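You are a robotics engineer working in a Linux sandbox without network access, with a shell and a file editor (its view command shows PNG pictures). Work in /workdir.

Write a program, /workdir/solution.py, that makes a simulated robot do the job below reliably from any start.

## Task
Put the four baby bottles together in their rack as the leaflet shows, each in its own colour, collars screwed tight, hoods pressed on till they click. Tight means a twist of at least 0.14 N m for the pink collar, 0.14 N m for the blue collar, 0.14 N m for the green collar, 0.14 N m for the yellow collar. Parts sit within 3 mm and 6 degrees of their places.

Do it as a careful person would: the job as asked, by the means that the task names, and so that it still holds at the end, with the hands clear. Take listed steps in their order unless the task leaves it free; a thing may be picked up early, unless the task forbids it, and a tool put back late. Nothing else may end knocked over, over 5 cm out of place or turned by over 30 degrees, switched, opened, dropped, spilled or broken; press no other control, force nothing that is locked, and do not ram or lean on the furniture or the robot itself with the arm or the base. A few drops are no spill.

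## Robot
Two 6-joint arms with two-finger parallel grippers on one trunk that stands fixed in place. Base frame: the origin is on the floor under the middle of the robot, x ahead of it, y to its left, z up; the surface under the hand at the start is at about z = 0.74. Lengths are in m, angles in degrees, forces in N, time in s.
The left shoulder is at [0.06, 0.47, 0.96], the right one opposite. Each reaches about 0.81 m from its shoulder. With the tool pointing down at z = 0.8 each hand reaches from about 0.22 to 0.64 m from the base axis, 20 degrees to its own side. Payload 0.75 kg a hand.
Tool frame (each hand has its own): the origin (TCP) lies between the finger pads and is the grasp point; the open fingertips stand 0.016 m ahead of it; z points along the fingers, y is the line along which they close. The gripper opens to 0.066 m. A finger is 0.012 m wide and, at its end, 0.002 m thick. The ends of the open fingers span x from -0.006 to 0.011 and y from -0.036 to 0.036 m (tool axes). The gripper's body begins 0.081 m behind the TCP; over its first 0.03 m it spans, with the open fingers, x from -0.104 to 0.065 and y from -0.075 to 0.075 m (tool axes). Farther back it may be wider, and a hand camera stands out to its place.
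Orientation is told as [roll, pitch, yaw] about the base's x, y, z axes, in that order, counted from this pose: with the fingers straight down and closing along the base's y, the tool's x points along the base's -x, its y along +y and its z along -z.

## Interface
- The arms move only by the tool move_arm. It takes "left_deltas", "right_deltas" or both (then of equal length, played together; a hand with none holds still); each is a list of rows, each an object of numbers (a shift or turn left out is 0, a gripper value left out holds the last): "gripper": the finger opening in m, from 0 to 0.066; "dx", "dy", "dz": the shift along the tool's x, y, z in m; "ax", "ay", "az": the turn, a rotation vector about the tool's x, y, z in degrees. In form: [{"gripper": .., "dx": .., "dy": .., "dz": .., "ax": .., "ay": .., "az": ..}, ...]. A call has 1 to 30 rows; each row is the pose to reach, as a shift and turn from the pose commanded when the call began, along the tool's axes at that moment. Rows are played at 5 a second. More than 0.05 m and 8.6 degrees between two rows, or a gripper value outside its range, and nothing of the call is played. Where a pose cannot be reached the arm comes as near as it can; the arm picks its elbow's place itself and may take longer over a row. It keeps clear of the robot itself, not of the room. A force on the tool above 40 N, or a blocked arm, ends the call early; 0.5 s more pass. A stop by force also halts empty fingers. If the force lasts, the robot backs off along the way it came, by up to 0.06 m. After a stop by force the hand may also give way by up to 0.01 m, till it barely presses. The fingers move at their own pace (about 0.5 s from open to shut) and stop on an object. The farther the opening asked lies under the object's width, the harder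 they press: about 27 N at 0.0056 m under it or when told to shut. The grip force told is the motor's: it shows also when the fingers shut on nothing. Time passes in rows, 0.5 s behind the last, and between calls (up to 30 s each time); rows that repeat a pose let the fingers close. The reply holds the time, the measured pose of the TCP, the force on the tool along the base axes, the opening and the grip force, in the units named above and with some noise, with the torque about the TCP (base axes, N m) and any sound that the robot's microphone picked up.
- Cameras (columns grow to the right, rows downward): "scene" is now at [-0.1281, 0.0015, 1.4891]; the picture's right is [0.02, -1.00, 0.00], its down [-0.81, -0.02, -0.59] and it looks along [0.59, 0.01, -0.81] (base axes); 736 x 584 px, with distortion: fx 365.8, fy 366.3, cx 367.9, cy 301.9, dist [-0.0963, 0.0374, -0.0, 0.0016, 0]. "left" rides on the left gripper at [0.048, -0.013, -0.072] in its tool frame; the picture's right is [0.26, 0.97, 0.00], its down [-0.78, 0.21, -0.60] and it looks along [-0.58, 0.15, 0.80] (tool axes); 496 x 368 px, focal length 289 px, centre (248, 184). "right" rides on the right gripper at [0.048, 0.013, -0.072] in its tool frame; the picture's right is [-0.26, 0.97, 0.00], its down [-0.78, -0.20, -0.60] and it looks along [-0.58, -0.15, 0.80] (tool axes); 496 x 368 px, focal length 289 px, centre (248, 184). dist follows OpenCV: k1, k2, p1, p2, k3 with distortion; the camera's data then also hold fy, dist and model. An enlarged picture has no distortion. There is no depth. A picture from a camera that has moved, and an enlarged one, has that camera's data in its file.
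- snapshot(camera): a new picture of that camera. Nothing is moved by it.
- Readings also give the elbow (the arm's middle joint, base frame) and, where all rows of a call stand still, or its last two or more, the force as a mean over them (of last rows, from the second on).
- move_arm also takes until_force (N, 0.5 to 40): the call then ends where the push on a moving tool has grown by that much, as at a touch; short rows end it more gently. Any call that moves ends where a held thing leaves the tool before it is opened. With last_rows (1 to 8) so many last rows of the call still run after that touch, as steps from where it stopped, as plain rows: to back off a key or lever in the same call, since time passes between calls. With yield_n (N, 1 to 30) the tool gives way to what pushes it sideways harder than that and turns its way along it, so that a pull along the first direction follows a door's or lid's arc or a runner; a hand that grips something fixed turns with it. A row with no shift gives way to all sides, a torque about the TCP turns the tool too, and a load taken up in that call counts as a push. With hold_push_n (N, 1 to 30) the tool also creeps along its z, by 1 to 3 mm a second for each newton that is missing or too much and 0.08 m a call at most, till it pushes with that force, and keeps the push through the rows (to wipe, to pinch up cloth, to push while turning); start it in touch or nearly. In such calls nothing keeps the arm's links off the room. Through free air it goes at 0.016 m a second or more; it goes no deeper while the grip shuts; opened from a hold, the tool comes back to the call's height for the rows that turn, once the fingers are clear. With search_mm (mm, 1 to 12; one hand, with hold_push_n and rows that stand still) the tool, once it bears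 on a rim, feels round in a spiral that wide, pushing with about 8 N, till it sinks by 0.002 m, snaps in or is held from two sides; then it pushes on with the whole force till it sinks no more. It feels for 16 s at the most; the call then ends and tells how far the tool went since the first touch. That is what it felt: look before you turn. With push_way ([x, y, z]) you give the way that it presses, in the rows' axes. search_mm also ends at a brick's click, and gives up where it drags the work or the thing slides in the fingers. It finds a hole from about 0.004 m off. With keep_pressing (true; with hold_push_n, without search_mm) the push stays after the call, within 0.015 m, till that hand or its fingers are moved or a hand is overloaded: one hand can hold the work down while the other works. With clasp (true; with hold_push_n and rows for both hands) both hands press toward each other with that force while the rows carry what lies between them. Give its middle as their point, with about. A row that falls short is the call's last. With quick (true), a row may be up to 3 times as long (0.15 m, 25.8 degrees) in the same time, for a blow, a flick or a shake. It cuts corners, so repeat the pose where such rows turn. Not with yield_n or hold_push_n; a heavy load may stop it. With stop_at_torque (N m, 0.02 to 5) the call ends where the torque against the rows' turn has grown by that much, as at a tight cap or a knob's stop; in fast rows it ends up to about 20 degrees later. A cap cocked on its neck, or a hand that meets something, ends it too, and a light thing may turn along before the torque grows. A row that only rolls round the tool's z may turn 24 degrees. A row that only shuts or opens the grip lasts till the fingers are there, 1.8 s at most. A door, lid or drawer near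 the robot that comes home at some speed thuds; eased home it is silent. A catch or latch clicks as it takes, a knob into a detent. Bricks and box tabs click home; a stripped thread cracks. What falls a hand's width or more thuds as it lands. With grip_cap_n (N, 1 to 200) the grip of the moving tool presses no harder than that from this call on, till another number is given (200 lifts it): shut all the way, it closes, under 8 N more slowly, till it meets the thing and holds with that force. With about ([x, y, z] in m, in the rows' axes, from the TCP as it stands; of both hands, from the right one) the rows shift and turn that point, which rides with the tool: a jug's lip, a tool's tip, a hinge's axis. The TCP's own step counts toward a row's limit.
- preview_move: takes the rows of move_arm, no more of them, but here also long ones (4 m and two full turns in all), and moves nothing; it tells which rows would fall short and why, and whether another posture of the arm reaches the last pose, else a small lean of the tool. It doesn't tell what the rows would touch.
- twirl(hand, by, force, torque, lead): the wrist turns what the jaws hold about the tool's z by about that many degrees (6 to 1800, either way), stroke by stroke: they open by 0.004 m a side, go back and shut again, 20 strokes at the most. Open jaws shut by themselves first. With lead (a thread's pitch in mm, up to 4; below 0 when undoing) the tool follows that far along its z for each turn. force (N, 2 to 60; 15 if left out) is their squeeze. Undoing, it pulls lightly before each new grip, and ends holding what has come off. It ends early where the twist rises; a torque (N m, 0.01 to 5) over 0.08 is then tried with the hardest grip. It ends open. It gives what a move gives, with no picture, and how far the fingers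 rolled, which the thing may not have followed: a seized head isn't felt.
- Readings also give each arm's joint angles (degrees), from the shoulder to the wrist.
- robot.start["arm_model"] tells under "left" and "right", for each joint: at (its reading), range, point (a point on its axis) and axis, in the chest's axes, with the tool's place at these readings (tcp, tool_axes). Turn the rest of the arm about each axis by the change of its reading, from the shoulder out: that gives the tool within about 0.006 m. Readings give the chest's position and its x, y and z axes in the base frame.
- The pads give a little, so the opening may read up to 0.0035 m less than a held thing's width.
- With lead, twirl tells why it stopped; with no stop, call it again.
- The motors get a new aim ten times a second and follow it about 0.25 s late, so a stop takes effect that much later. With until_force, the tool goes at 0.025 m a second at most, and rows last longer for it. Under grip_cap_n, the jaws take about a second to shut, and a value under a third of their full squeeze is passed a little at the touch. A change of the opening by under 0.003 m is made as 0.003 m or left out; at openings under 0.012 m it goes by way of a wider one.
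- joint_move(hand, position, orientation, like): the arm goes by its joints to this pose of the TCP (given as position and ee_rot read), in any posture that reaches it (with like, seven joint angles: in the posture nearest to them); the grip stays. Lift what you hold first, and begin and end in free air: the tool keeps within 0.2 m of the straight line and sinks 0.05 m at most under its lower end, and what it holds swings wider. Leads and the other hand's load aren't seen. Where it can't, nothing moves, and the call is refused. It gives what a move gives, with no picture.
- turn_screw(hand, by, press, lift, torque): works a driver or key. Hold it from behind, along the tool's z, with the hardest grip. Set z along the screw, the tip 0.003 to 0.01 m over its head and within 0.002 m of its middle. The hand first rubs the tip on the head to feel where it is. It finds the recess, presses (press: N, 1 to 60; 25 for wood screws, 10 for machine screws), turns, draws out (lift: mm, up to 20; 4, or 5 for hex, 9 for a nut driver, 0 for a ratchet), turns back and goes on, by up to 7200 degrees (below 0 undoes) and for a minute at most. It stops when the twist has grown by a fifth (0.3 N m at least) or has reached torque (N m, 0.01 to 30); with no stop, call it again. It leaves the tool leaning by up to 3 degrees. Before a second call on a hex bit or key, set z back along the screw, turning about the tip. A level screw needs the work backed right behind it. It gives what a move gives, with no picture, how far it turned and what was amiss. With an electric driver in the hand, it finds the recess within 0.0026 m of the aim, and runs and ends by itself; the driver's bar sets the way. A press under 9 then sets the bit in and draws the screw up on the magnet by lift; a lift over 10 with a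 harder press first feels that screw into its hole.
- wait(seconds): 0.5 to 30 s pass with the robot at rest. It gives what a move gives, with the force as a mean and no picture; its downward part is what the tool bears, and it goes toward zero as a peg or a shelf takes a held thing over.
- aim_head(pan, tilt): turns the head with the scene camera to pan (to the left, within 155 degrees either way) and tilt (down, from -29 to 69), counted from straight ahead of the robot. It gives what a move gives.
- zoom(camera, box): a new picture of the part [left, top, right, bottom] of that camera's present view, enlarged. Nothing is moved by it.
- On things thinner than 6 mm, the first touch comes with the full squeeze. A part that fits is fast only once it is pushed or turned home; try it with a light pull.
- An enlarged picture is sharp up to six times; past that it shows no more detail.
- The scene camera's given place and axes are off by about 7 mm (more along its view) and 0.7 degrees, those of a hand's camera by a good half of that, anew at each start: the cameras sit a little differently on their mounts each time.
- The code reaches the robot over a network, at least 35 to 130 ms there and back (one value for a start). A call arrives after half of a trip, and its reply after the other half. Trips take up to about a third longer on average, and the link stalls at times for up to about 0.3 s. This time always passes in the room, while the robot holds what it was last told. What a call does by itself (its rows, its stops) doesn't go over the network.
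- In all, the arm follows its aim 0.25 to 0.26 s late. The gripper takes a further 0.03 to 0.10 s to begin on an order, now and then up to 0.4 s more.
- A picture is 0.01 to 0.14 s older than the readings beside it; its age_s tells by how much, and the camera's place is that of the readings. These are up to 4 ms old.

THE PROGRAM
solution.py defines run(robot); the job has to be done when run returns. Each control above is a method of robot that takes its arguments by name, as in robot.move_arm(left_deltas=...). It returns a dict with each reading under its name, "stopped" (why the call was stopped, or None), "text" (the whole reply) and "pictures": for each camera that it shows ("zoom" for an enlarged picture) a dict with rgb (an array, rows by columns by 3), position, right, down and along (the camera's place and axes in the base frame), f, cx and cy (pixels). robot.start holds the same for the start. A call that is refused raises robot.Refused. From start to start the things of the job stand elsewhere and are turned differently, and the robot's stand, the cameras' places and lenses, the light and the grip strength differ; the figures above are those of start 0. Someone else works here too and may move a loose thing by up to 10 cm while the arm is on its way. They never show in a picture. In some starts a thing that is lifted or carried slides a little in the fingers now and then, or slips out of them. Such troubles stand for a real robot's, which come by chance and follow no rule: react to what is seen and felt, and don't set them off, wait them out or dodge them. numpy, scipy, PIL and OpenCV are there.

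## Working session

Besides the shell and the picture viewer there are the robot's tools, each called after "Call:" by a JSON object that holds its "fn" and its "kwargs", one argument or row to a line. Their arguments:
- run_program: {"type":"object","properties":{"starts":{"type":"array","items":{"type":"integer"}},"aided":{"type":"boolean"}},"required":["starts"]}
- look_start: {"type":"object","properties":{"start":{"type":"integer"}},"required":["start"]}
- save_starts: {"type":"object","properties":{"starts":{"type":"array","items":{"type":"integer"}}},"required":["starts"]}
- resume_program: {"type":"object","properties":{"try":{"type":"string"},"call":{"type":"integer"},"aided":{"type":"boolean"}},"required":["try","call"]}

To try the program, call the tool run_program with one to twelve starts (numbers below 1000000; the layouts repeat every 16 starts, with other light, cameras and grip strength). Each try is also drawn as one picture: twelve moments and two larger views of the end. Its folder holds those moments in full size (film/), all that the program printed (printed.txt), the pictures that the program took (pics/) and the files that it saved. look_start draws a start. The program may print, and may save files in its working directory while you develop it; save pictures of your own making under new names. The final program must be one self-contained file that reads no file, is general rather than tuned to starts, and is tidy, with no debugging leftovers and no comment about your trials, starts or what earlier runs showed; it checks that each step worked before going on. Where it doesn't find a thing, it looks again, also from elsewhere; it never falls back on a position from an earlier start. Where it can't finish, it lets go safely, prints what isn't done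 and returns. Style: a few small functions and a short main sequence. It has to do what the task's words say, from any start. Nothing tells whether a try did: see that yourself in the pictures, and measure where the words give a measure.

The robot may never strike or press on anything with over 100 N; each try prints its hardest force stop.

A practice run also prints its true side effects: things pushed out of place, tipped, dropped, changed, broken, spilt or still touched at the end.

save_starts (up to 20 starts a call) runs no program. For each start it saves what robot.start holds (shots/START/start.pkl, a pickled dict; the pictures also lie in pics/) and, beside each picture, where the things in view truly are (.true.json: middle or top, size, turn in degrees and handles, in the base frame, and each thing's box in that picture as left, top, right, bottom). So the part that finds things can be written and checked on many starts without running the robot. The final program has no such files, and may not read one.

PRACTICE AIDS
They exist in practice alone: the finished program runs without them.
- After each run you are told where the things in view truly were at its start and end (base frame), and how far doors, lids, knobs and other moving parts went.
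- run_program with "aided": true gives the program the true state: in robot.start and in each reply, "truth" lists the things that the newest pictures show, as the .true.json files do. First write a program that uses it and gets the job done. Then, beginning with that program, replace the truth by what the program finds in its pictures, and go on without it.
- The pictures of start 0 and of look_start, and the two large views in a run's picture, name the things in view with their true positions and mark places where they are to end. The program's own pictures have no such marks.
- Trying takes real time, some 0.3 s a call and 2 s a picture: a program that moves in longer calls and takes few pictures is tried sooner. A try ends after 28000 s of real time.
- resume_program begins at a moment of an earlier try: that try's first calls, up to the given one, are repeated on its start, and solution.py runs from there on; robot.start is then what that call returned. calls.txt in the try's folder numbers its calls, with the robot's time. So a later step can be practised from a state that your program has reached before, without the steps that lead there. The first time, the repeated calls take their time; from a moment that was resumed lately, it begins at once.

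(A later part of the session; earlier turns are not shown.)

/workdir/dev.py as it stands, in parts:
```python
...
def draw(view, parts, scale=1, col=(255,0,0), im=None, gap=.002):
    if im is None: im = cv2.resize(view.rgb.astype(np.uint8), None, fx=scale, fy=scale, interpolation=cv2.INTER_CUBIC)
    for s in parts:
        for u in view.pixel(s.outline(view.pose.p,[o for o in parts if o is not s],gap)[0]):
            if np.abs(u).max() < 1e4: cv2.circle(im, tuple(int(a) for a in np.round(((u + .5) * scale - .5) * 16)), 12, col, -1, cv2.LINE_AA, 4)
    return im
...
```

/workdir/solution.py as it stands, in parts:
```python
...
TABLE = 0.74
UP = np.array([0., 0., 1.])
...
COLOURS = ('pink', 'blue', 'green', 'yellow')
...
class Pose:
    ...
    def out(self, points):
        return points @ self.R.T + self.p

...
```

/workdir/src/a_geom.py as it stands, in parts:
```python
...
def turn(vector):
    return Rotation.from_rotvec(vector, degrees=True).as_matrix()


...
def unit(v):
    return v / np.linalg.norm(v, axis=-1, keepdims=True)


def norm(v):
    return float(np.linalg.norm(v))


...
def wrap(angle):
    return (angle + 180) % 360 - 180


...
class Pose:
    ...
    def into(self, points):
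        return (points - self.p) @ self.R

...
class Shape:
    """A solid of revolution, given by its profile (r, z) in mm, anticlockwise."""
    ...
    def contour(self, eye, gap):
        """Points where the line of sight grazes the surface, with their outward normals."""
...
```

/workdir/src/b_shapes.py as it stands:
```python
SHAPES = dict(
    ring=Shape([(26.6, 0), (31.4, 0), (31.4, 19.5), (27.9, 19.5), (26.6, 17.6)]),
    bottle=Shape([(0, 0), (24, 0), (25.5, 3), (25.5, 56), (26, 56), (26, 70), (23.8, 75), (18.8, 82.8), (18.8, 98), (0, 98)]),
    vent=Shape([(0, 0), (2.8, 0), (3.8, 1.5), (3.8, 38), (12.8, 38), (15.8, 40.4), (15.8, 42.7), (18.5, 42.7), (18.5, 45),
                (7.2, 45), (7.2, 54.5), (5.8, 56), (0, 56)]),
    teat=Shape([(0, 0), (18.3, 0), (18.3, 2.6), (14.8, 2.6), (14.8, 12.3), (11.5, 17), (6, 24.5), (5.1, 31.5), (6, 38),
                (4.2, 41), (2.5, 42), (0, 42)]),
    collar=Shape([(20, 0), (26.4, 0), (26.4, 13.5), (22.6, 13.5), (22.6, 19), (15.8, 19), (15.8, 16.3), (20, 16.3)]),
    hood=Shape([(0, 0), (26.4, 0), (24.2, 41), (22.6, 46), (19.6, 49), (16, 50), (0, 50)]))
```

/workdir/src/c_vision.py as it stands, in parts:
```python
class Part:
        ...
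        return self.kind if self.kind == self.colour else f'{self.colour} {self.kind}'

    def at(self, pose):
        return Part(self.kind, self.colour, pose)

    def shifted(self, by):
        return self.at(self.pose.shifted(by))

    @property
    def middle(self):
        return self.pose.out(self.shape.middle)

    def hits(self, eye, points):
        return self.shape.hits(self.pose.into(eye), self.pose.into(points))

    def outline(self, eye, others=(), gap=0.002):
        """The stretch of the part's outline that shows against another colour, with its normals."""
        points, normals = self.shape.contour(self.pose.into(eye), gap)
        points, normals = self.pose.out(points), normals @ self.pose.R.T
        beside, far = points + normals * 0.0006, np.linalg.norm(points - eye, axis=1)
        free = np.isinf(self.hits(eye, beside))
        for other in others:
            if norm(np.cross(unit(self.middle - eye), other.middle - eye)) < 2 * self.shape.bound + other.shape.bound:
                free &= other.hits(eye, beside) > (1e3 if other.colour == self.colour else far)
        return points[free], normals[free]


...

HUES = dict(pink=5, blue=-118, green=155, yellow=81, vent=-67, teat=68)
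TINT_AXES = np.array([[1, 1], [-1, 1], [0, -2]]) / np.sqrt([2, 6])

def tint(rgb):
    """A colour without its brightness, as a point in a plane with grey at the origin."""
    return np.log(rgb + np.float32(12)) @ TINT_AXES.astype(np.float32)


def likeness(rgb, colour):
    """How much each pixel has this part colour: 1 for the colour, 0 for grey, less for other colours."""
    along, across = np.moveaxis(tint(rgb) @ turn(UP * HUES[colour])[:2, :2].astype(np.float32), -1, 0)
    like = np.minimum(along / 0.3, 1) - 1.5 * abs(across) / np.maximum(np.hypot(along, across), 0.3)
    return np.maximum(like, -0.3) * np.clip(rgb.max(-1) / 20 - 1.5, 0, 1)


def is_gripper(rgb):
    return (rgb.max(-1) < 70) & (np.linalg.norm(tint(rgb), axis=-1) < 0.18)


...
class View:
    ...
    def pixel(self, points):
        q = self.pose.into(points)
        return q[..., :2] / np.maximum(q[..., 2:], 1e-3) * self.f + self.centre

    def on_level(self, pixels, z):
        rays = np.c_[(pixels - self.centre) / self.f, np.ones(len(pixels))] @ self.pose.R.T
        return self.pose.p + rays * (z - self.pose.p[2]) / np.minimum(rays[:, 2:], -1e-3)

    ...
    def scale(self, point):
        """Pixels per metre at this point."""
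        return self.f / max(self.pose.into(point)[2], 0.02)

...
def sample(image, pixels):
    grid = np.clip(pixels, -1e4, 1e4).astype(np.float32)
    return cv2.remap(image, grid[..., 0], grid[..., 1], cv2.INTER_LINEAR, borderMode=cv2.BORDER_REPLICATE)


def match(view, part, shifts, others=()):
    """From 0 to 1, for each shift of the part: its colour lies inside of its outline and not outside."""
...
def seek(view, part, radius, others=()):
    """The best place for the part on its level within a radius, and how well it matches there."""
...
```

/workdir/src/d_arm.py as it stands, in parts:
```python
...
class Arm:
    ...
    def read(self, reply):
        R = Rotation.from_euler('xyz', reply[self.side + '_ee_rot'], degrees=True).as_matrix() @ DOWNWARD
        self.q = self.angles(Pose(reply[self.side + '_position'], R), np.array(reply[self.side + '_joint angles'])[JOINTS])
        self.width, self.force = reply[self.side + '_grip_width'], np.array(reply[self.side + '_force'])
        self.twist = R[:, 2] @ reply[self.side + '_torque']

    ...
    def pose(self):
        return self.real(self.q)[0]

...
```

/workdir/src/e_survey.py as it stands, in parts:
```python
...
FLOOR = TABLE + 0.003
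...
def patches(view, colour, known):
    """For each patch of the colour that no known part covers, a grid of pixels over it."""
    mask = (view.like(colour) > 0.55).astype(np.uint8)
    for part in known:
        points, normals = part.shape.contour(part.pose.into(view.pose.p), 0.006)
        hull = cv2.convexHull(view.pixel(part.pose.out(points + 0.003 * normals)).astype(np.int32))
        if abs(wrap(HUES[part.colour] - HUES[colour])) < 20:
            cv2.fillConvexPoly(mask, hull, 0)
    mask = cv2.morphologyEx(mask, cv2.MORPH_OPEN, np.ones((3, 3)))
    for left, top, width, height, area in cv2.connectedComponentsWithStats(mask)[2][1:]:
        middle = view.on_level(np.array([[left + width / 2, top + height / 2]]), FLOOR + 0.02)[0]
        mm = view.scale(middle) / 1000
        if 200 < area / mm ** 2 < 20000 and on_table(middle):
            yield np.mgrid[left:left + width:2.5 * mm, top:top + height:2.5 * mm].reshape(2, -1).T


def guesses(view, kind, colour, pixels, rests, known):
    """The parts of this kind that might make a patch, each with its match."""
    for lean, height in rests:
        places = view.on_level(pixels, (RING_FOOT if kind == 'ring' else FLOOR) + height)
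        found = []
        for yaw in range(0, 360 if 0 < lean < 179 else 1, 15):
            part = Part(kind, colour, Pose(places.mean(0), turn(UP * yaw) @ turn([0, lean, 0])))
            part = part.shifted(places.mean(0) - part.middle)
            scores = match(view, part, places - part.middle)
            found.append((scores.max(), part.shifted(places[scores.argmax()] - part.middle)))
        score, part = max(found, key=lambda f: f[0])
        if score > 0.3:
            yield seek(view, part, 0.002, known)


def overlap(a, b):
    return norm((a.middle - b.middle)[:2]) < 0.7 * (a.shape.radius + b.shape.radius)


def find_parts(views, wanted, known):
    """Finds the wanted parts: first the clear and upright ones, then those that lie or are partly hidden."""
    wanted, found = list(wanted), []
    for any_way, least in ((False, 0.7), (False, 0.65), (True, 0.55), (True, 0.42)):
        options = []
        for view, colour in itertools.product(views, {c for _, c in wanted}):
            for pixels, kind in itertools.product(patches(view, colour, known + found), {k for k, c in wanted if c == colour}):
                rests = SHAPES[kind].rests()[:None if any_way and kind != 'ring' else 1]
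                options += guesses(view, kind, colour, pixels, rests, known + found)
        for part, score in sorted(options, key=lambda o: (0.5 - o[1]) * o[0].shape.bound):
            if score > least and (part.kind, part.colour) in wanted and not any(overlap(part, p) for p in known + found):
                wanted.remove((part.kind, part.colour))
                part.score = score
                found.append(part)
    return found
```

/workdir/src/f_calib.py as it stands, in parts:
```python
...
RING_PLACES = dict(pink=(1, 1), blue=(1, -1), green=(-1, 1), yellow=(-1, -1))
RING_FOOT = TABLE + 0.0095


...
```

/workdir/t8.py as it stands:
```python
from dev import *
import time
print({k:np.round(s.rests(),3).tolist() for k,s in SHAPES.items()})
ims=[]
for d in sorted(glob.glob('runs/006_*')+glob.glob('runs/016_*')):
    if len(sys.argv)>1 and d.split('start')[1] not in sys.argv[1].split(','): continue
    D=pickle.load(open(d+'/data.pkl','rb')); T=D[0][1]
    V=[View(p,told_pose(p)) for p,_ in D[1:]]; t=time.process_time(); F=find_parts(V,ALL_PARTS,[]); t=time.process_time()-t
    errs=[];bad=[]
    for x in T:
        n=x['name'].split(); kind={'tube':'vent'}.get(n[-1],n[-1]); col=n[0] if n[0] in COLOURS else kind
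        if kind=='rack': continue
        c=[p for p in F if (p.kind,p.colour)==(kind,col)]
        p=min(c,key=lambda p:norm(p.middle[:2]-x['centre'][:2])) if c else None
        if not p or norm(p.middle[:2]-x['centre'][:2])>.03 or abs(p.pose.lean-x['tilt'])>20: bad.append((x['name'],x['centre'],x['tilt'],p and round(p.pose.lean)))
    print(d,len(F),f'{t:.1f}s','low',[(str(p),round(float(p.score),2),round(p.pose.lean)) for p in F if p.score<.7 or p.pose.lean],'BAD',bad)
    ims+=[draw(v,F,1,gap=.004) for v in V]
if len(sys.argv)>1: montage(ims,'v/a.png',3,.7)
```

```bash
cd /workdir; python3 - <<'E'
s=open('src/c_vision.py').read()
s=s.replace("HUES = dict(pink=5, blue=-118, green=155, yellow=81, vent=-67, teat=68)\n","HUES = dict(pink=(5, 15), blue=(-118, 10), green=(147, 20), yellow=(82, 5), vent=(-67, 10), teat=(68, 5))\n")
a=s.index("    along, across = np.moveaxis(tint"); b=s.index("def is_gripper")
s=s[:a]+'''    (hue, leeway), (u, v) = HUES[colour], np.moveaxis(tint(rgb), -1, 0)
    off = np.radians(np.maximum(abs(wrap(np.degrees(np.arctan2(v, u)) - hue)) - leeway, 0))
    like = np.minimum(np.hypot(u, v) / 0.3, 1) * (np.cos(off) - 1.5 * np.sin(off))
    return np.maximum(like, -0.3) * np.clip(rgb.max(-1) / 20 - 1.5, 0, 1)


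def alike(colour, other):
    return abs(HUES[colour][0] - HUES[other][0]) < 20


'''+s[b:]
s=s.replace("""        points, normals = self.pose.out(points), normals @ self.pose.R.T
""","""        shown = points[:, 2] > (VENT_STEM if self.kind == 'vent' and self.pose.lean < 30 else -1)
        points, normals = self.pose.out(points[shown]), normals[shown] @ self.pose.R.T
""")
s=s.replace("(1e3 if other.colour == self.colour else far)","(1e3 if alike(other.colour, self.colour) else far)")
open('src/c_vision.py','w').write(s)
s=open('src/b_shapes.py').read()
open('src/b_shapes.py','w').write(s.rstrip()+"\nVENT_STEM = 0.036\n\n\n")
s=open('src/e_survey.py').read()
s=s.replace("abs(wrap(HUES[part.colour] - HUES[colour])) < 20","alike(part.colour, colour)")
a=s.index("def guesses(")
s=s[:a]+'''def guesses(view, kind, colour, pixels, rests, known):
    """The parts of this kind that might make a patch, each with its match and its weight of evidence."""
    for lean, height in rests:
        places = view.on_level(pixels, dict(ring=RING_FOOT, vent=FLOOR + 0.006 * (lean == 0)).get(kind, FLOOR) + height)
        found = []
        for yaw in range(0, 360 if 0 < lean < 179 else 1, 15):
            part = Part(kind, colour, Pose(places.mean(0), turn(UP * yaw) @ turn([0, lean, 0])))
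            part = part.shifted(places.mean(0) - part.middle)
            scores = match(view, part, places - part.middle)
            found.append((scores.max(), part.shifted(places[scores.argmax()] - part.middle)))
        score, part = max(found, key=lambda f: f[0])
        if score > 0.3:
            part, score = seek(view, part, 0.002, known)
            pixels_round = view.pixel(part.outline(view.pose.p, known)[0])
            length = cv2.arcLength(cv2.convexHull(pixels_round.astype(np.float32)), True) if len(pixels_round) else 0
            yield part, score, (score - 0.45) * length / view.scale(part.middle)


def overlap(a, b):
    return norm((a.middle - b.middle) * [1, 1, 0.7]) < 0.7 * (a.shape.radius + b.shape.radius)


def find_parts(views, wanted, known):
    """Finds the wanted parts: first the clear ones as they usually stand or lie, then the rest."""
    wanted, found = list(wanted), []
    for usual, least in ((True, 0.75), (True, 0.6), (False, 0.55), (False, 0.45)):
        options = []
        for view, colour in itertools.product(views, sorted({c for _, c in wanted})):
            for pixels, kind in itertools.product(patches(view, colour, known + found), sorted({k for k, c in wanted if c == colour})):
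                rests = SHAPES[kind].rests()[:1 + (kind == 'vent') if usual or kind == 'ring' else None]
                options += guesses(view, kind, colour, pixels, rests, known + found)
        for part, score, _ in sorted(options, key=lambda option: -option[2]):
            if score > least and (part.kind, part.colour) in wanted and not any(overlap(part, p) for p in known + found):
                wanted.remove((part.kind, part.colour))
                part.score = score
                found.append(part)
    return found
'''
open('src/e_survey.py','w').write(s)
s=open('t8.py').read()
s=s.replace("print({k:np.round(s.rests(),3).tolist() for k,s in SHAPES.items()})\n","").replace(">.03 or",">.04 or").replace("p.score<.7 or","p.score<.75 or")
open('t8.py','w').write(s)
E
python3 t8.py
```

```text
runs/006_start1 24 2.8s low [('vent', 0.88, 70), ('vent', 0.87, 70)] BAD [('vent tube', [0.684, -0.299, 0.768], 0, 70)]
runs/006_start10 24 3.2s low [('vent', 0.87, 70)] BAD [('vent tube', [0.634, -0.52, 0.768], 0, 70), ('vent tube', [0.623, -0.29, 0.782], 0, 0), ('teat', [0.551, -0.456, 0.765], 0, 0)]
runs/006_start11 24 3.4s low [('vent', 0.84, 70), ('teat', 0.75, 0)] BAD [('vent tube', [0.651, -0.37, 0.768], 0, 70), ('teat', [0.539, -0.328, 0.765], 0, 0), ('vent tube', [0.613, -0.26, 0.756], 70, 0)]
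runs/006_start4 24 3.5s low [('vent', 0.99, 70)] BAD []
runs/006_start5 24 2.9s low [('vent', 1.0, 70), ('vent', 0.89, 70)] BAD [('vent tube', [0.71, -0.283, 0.756], 70, 70)]
runs/006_start6 24 3.3s low [('vent', 0.75, 70)] BAD [('vent tube', [0.567, -0.275, 0.782], 0, 0)]
runs/006_start8 24 3.7s low [('vent', 0.97, 70), ('vent', 0.88, 70)] BAD [('vent tube', [0.588, -0.16, 0.756], 70, 70)]
runs/006_start9 24 2.7s low [('vent', 0.76, 70)] BAD [('vent tube', [0.538, -0.385, 0.756], 70, 0)]
runs/016_start16 24 2.9s low [] BAD []
runs/016_start18 24 3.7s low [('teat', 0.74, 0)] BAD [('teat', [0.43, -0.415, 0.765], 0, 0)]
runs/016_start23 24 2.9s low [('vent', 0.85, 70)] BAD [('vent tube', [0.573, -0.24, 0.782], 0, 0)]
runs/016_start28 24 3.3s low [('vent', 1.0, 70), ('vent', 0.85, 70)] BAD [('green feeding bottle', [0.638, 0.39, 0.793], 0, 0)]
runs/016_start29 24 2.8s low [] BAD []
runs/016_start30 24 3.1s low [] BAD []
```

```bash
cd /workdir; sed -i 's/    ims+=\[draw(v,F,1,gap=.004) for v in V\]/    ims+=[draw(V[2],F,1.6,gap=.004)[60:700,0:800]]/' t8.py; python3 t8.py 1,10,11,5,6,8,9,23,18 >/dev/null
```

```text
(no output)
```

View /workdir/v/a.png

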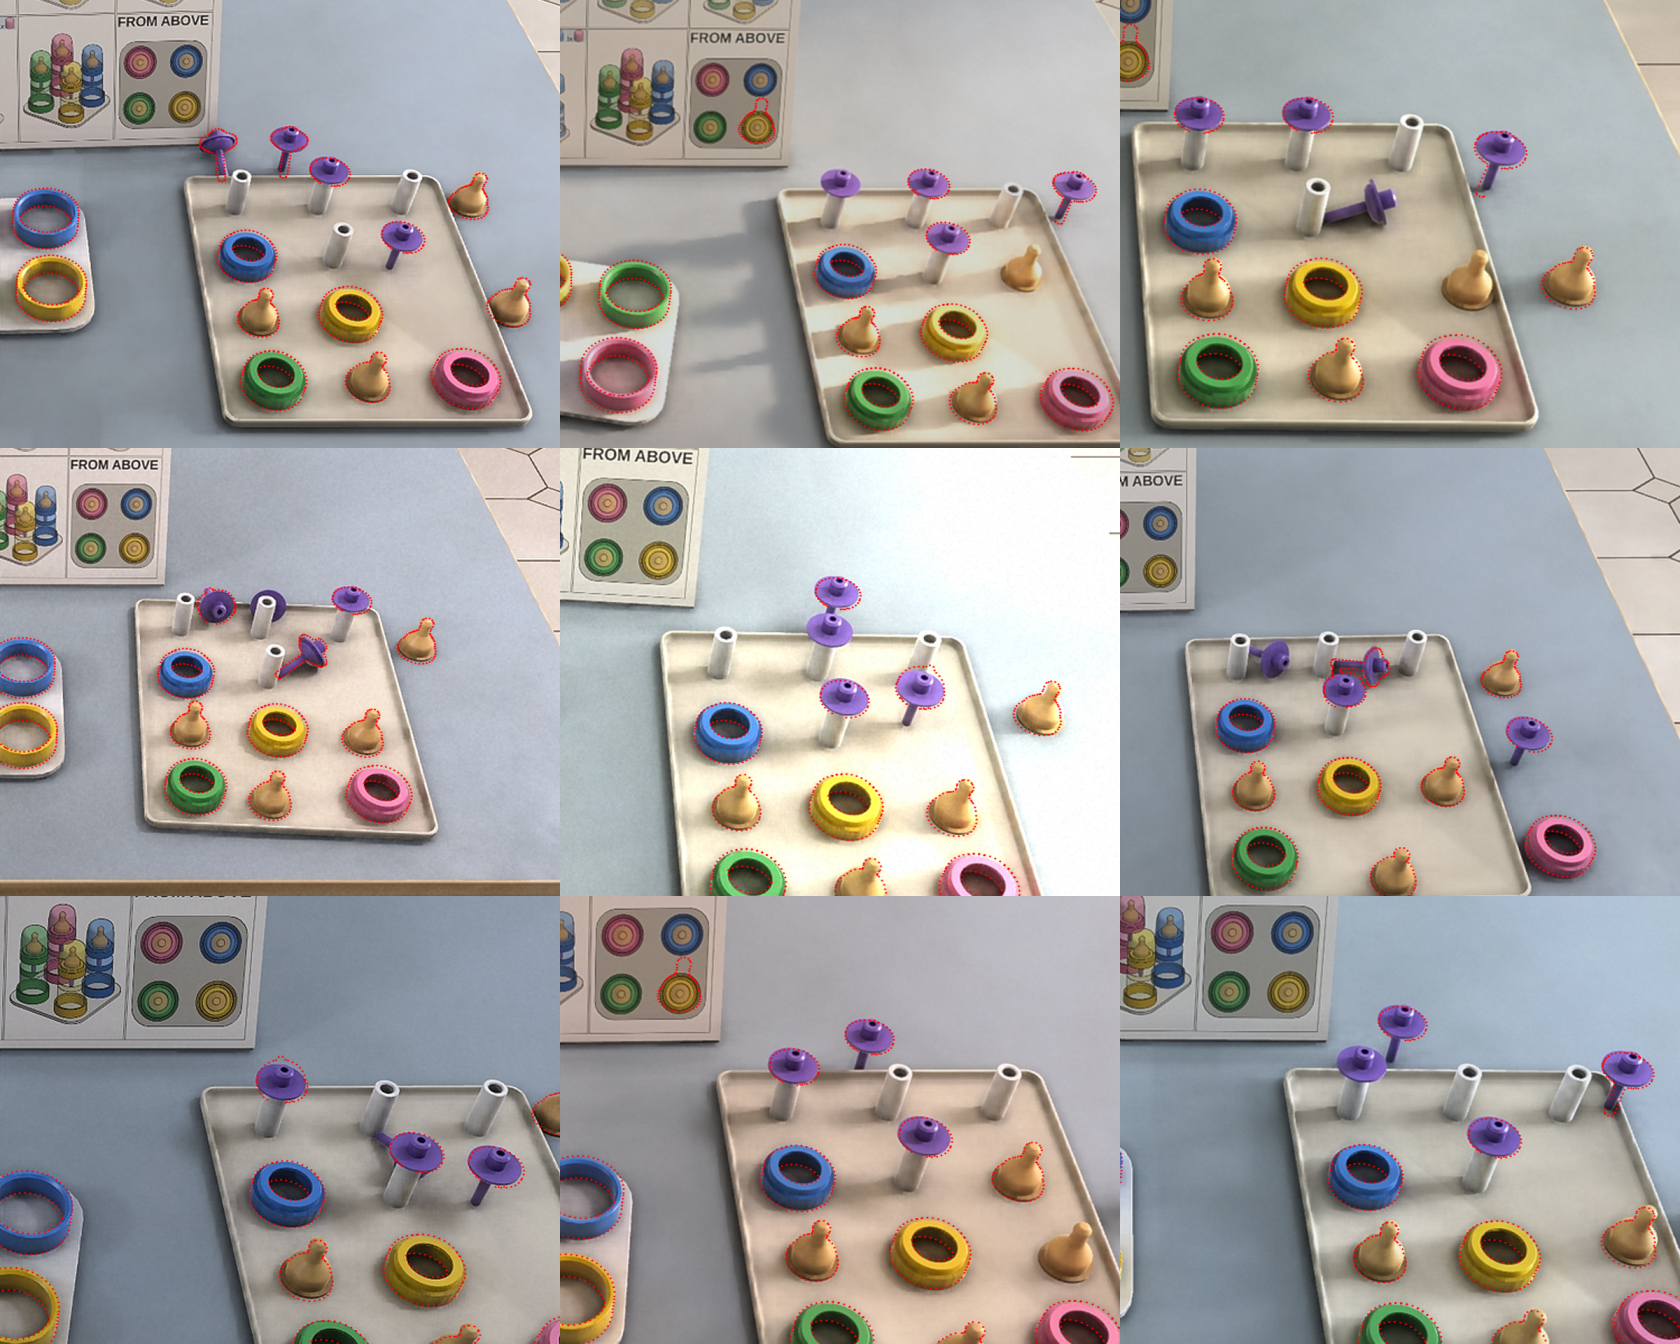

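```bash
cd /workdir; python3 - <<'E'
s=open('src/c_vision.py').read()
s=s.replace("HUES = dict(pink=(5, 15), blue=(-118, 10), green=(147, 20), yellow=(82, 5), vent=(-67, 10), teat=(68, 5))\n",
"TINTS = dict(pink=(5, 15, 0.3), blue=(-118, 10, 0.33), green=(147, 20, 0.3), yellow=(82, 5, 0.42),\n             vent=(-67, 10, 0.3), teat=(68, 5, 0.42))  # hue, its leeway, full strength\n")
s=s.replace("(hue, leeway), (u, v) = HUES[colour]","(hue, leeway, full), (u, v) = TINTS[colour]").replace("np.hypot(u, v) / 0.3, 1)","np.hypot(u, v) / full, 1)").replace("HUES[","TINTS[")
s=s.replace("        shown = points[:, 2] > (VENT_STEM if self.kind == 'vent' and self.pose.lean < 30 else -1)\n","        shown = (points[:, 2] > VENT_STEM) | (not self.in_holder)\n")
s=s.replace("    def hits(self, eye, points):\n        return self.shape","    @property\n    def in_holder(self):\n        return self.kind == 'vent' and self.pose.lean < 20 and 0.009 < self.pose.p[2] - TABLE < 0.025\n\n    def hits(self, eye, points):\n        return self.shape")
open('src/c_vision.py','w').write(s)
s=open('src/b_shapes.py').read()
s=s.replace("    ring=Shape","    holder=Shape([(0, 0), (7.5, 0), (7.5, 50), (0, 50)]),\n    ring=Shape")
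open('src/b_shapes.py','w').write(s)
E
cat > src/e_survey.py <<'E'


# ---------------------------------------------------------------- finding the parts

FLOOR = TABLE + 0.003
RING_FOOT = TABLE + 0.0095
ALL_PARTS = [(kind, c) for kind in ('ring', 'bottle', 'collar', 'hood') for c in COLOURS] + [('vent', 'vent'), ('teat', 'teat')] * 4


def table_edge(view, behind):
    """The x at which the table top ends toward the robot, going from a point on it."""
    xs, ys = np.arange(behind[0], 0.15, -0.002), behind[1] + np.linspace(-0.06, 0.06, 13)
    strip = sample(view.smooth, view.pixel(np.array([[(x, y, TABLE) for y in ys] for x in xs])))
    change = np.median(np.linalg.norm(tint(strip[6:]) - tint(strip[:-6]), axis=2), axis=1)
    return xs[6 + np.argmax(change > 0.4 * change.max())]


def patches(view, colour, known, span):
    """For each patch of the colour within a span of x that no known part covers, a grid of pixels over it."""
    mask = (view.like(colour) > 0.55).astype(np.uint8)
    for part in known:
        if part.colour and alike(part.colour, colour):
            points, normals = part.shape.contour(part.pose.into(view.pose.p), 0.006)
            cv2.fillConvexPoly(mask, cv2.convexHull(view.pixel(part.pose.out(points + 0.003 * normals)).astype(np.int32)), 0)
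    mask = cv2.morphologyEx(mask, cv2.MORPH_OPEN, np.ones((3, 3)))
    for left, top, width, height, area in cv2.connectedComponentsWithStats(mask)[2][1:]:
        middle = view.on_level(np.array([[left + width / 2, top + height / 2]]), FLOOR + 0.03)[0]
        mm = view.scale(middle) / 1000
        if 200 < area / mm ** 2 < 20000 and span[0] - 0.02 < middle[0] < span[1] + 0.05:
            yield np.mgrid[left:left + width:2.5 * mm, top:top + height:2.5 * mm].reshape(2, -1).T


def stances(kind, usual):
    """How a part of this kind may rest: the lean of its axis and the z of its middle."""
    rests = [(lean, FLOOR + height) for lean, height in SHAPES[kind].rests()]
    if kind == 'ring':
        return [(0, RING_FOOT + SHAPES[kind].height / 2)]
    if kind == 'vent':
        return [(0, rests[0][1] + 0.011)] + rests[:2 if usual else None]
    return rests[:1 if usual else None]


def guesses(view, kind, colour, pixels, usual, known):
    """The parts of this kind that might make a patch, each with its match and its weight of evidence."""
    for lean, z in stances(kind, usual):
        places, found = view.on_level(pixels, z), []
        for yaw in range(0, 360 if 0 < lean < 179 else 1, 15):
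            part = Part(kind, colour, Pose(places.mean(0), turn(UP * yaw) @ turn([0, lean, 0])))
            part = part.shifted(places.mean(0) - part.middle)
            scores = match(view, part, places - part.middle)
            found.append((scores.max(), part.shifted(places[scores.argmax()] - part.middle)))
        score, part = max(found, key=lambda f: f[0])
        if score > 0.3:
            part, score = seek(view, part, 0.002, known)
            outline = view.pixel(part.outline(view.pose.p, known)[0]).astype(np.float32)
            if len(outline):
                yield part, score, (score - 0.5) * cv2.arcLength(cv2.convexHull(outline), True) / view.scale(part.middle), view


def same_thing(a, b, eye):
    """Whether two finds take the same place, or stem from the same patch of colour."""
    close = 0.7 * (a.shape.radius + b.shape.radius)
    aside = norm(np.cross(unit(a.bulk - eye), b.bulk - eye))
    return norm(a.middle - b.middle) < close or bool(b.colour) and alike(a.colour, b.colour) and aside < 0.6 * close


def find_parts(views, wanted, known, span):
    """Finds the wanted parts: first the clear ones as they usually stand or lie, then the rest."""
    wanted, found = list(wanted), []
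    for usual, least in ((True, 0.8), (True, 0.6), (False, 0.55), (False, 0.45)):
        options = []
        for view, colour in itertools.product(views, sorted({c for _, c in wanted})):
            kinds = sorted({k for k, c in wanted if c == colour})
            for pixels, kind in itertools.product(patches(view, colour, known + found, span), kinds):
                options += guesses(view, kind, colour, pixels, usual, known + found)
        for part, score, _, view in sorted(options, key=lambda option: -option[2]):
            fresh = not any(same_thing(part, other, view.pose.p) for other in known + found)
            if fresh and score > least and (part.kind, part.colour) in wanted and span[0] < part.middle[0] < span[1]:
                wanted.remove((part.kind, part.colour))
                part.score = score
                found.append(part)
    return found


def find_holders(view, span):
    """The empty vent holders, each told by its dark bore in a white rim."""
    grey = view.smooth.mean(2)
    mm = view.scale(view.on_level(view.size[None] / 2, FLOOR)[0]) / 1000
    rim = cv2.morphologyEx(grey, cv2.MORPH_CLOSE, cv2.getStructuringElement(cv2.MORPH_ELLIPSE, (int(6 * mm) * 2 + 1,) * 2))
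    _, _, boxes, middles = cv2.connectedComponentsWithStats((grey < 0.55 * rim).astype(np.uint8))
    found = []
    for (_, _, width, height, area), middle in zip(boxes[1:], middles[1:]):
        top = view.on_level(middle[None], FLOOR + SHAPES['holder'].height)[0]
        ring = sample(view.smooth, view.pixel(top + 0.006 * turn(np.outer(range(0, 360, 45), UP))[:, 0])[None])[0]
        white = np.linalg.norm(tint(ring), axis=1).max() < 0.2 and ring.mean(1).min() > 0.7 * rim[int(middle[1]), int(middle[0])]
        if white and 15 < area / mm ** 2 < 80 and max(width, height) < 13 * mm and span[0] < top[0] < span[1]:
            found.append(Part('holder', None, Pose(top - UP * SHAPES['holder'].height)))
    return found
E
python3 - <<'E'
s=open('/workdir/src/c_vision.py').read()
s=s.replace("    @property\n    def in_holder","    @property\n    def bulk(self):\n        \"\"\"The middle of what shows most of it.\"\"\"\n        return self.pose.out(UP * 0.044) if self.kind == 'vent' else self.middle\n\n    @property\n    def in_holder")
s=s.replace("        for other in others:\n            if norm(","        for other in others:\n            if other.colour and norm(") if 0 else s
s=s.replace("    return abs(TINTS[colour][0] - TINTS[other][0]) < 20","    return colour in TINTS and other in TINTS and abs(TINTS[colour][0] - TINTS[other][0]) < 20")
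open('/workdir/src/c_vision.py','w').write(s)
s=open('/workdir/src/e_survey.py').read()
s=s.replace("part.colour and alike","alike").replace("bool(b.colour) and alike","alike")
open('/workdir/src/e_survey.py','w').write(s)
s=open('/workdir/src/f_calib.py').read()
s=s.replace("RING_FOOT = TABLE + 0.0095\n","")
open('/workdir/src/f_calib.py','w').write(s)
s=open('/workdir/t8.py').read()
s=s.replace("F=find_parts(V,ALL_PARTS,[]);","rg=find_parts(V[1:2],ALL_PARTS[:4],[],(.25,.75)); near=min(rg,key=lambda r:r.pose.p[0]); e=table_edge(V[1],[near.pose.p[0]-.06,np.mean([r.pose.p[1] for r in rg])+.0]); span=(e,e+.42); F=rg+find_parts(V,ALL_PARTS[4:],rg,span); H=[h for v in V[2:] for h in find_holders(v,span)];")
s=s.replace("print(d,len(F),","print(d[5:],len(F),len(H),np.round([e,min(p.middle[0] for p in F)-e,max(p.middle[0] for p in F)-e],3).tolist(),").replace("draw(V[2],F,","draw(V[2],F+H,").replace("p.score<.75","p.score<.8")
open('/workdir/t8.py','w').write(s)
E
python3 t8.py
```

```text
006_start1 24 3 [0.322, 0.087, 0.367] 2.7s low [('vent', 0.88, 70)] BAD []
006_start10 24 1 [0.3, 0.089, 0.307] 3.0s low [('yellow collar', 0.71, 0)] BAD []
006_start11 24 2 [0.344, 0.09, 0.299] 2.8s low [('vent', 0.67, 70)] BAD []
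006_start4 24 2 [0.275, 0.078, 0.326] 2.3s low [('vent', 0.99, 70)] BAD []
006_start5 24 3 [0.362, 0.077, 0.332] 3.1s low [('vent', 1.0, 70), ('vent', 0.88, 70), ('vent', 0.83, 70)] BAD []
006_start6 24 2 [0.279, 0.086, 0.358] 2.4s low [('vent', 0.82, 70)] BAD [('vent tube', [0.567, -0.275, 0.782], 0, 0)]
006_start8 24 3 [0.282, 0.08, 0.331] 2.8s low [('vent', 0.99, 70), ('vent', 0.88, 70), ('vent', 0.9, 70)] BAD [('vent tube', [0.505, -0.218, 0.782], 0, 70)]
006_start9 23 2 [0.267, 0.078, 0.321] 2.3s low [] BAD [('vent tube', [0.538, -0.385, 0.756], 70, 0)]
016_start16 24 2 [0.268, 0.083, 0.359] 2.5s low [] BAD []
016_start18 24 2 [0.276, 0.084, 0.345] 2.4s low [] BAD []
016_start23 24 2 [0.282, 0.087, 0.391] 2.2s low [('vent', 0.85, 70)] BAD [('vent tube', [0.573, -0.24, 0.782], 0, 70)]
016_start28 24 2 [0.378, 0.078, 0.32] 2.3s low [('vent', 1.0, 70), ('vent', 0.87, 70), ('vent', 0.86, 70)] BAD [('green feeding bottle', [0.638, 0.39, 0.793], 0, 0), ('vent tube', [0.601, -0.273, 0.782], 0, 70)]
016_start29 24 1 [0.266, 0.022, 0.251] 2.6s low [] BAD []
016_start30 24 0 [0.305, 0.073, 0.368] 2.6s low [] BAD []
```

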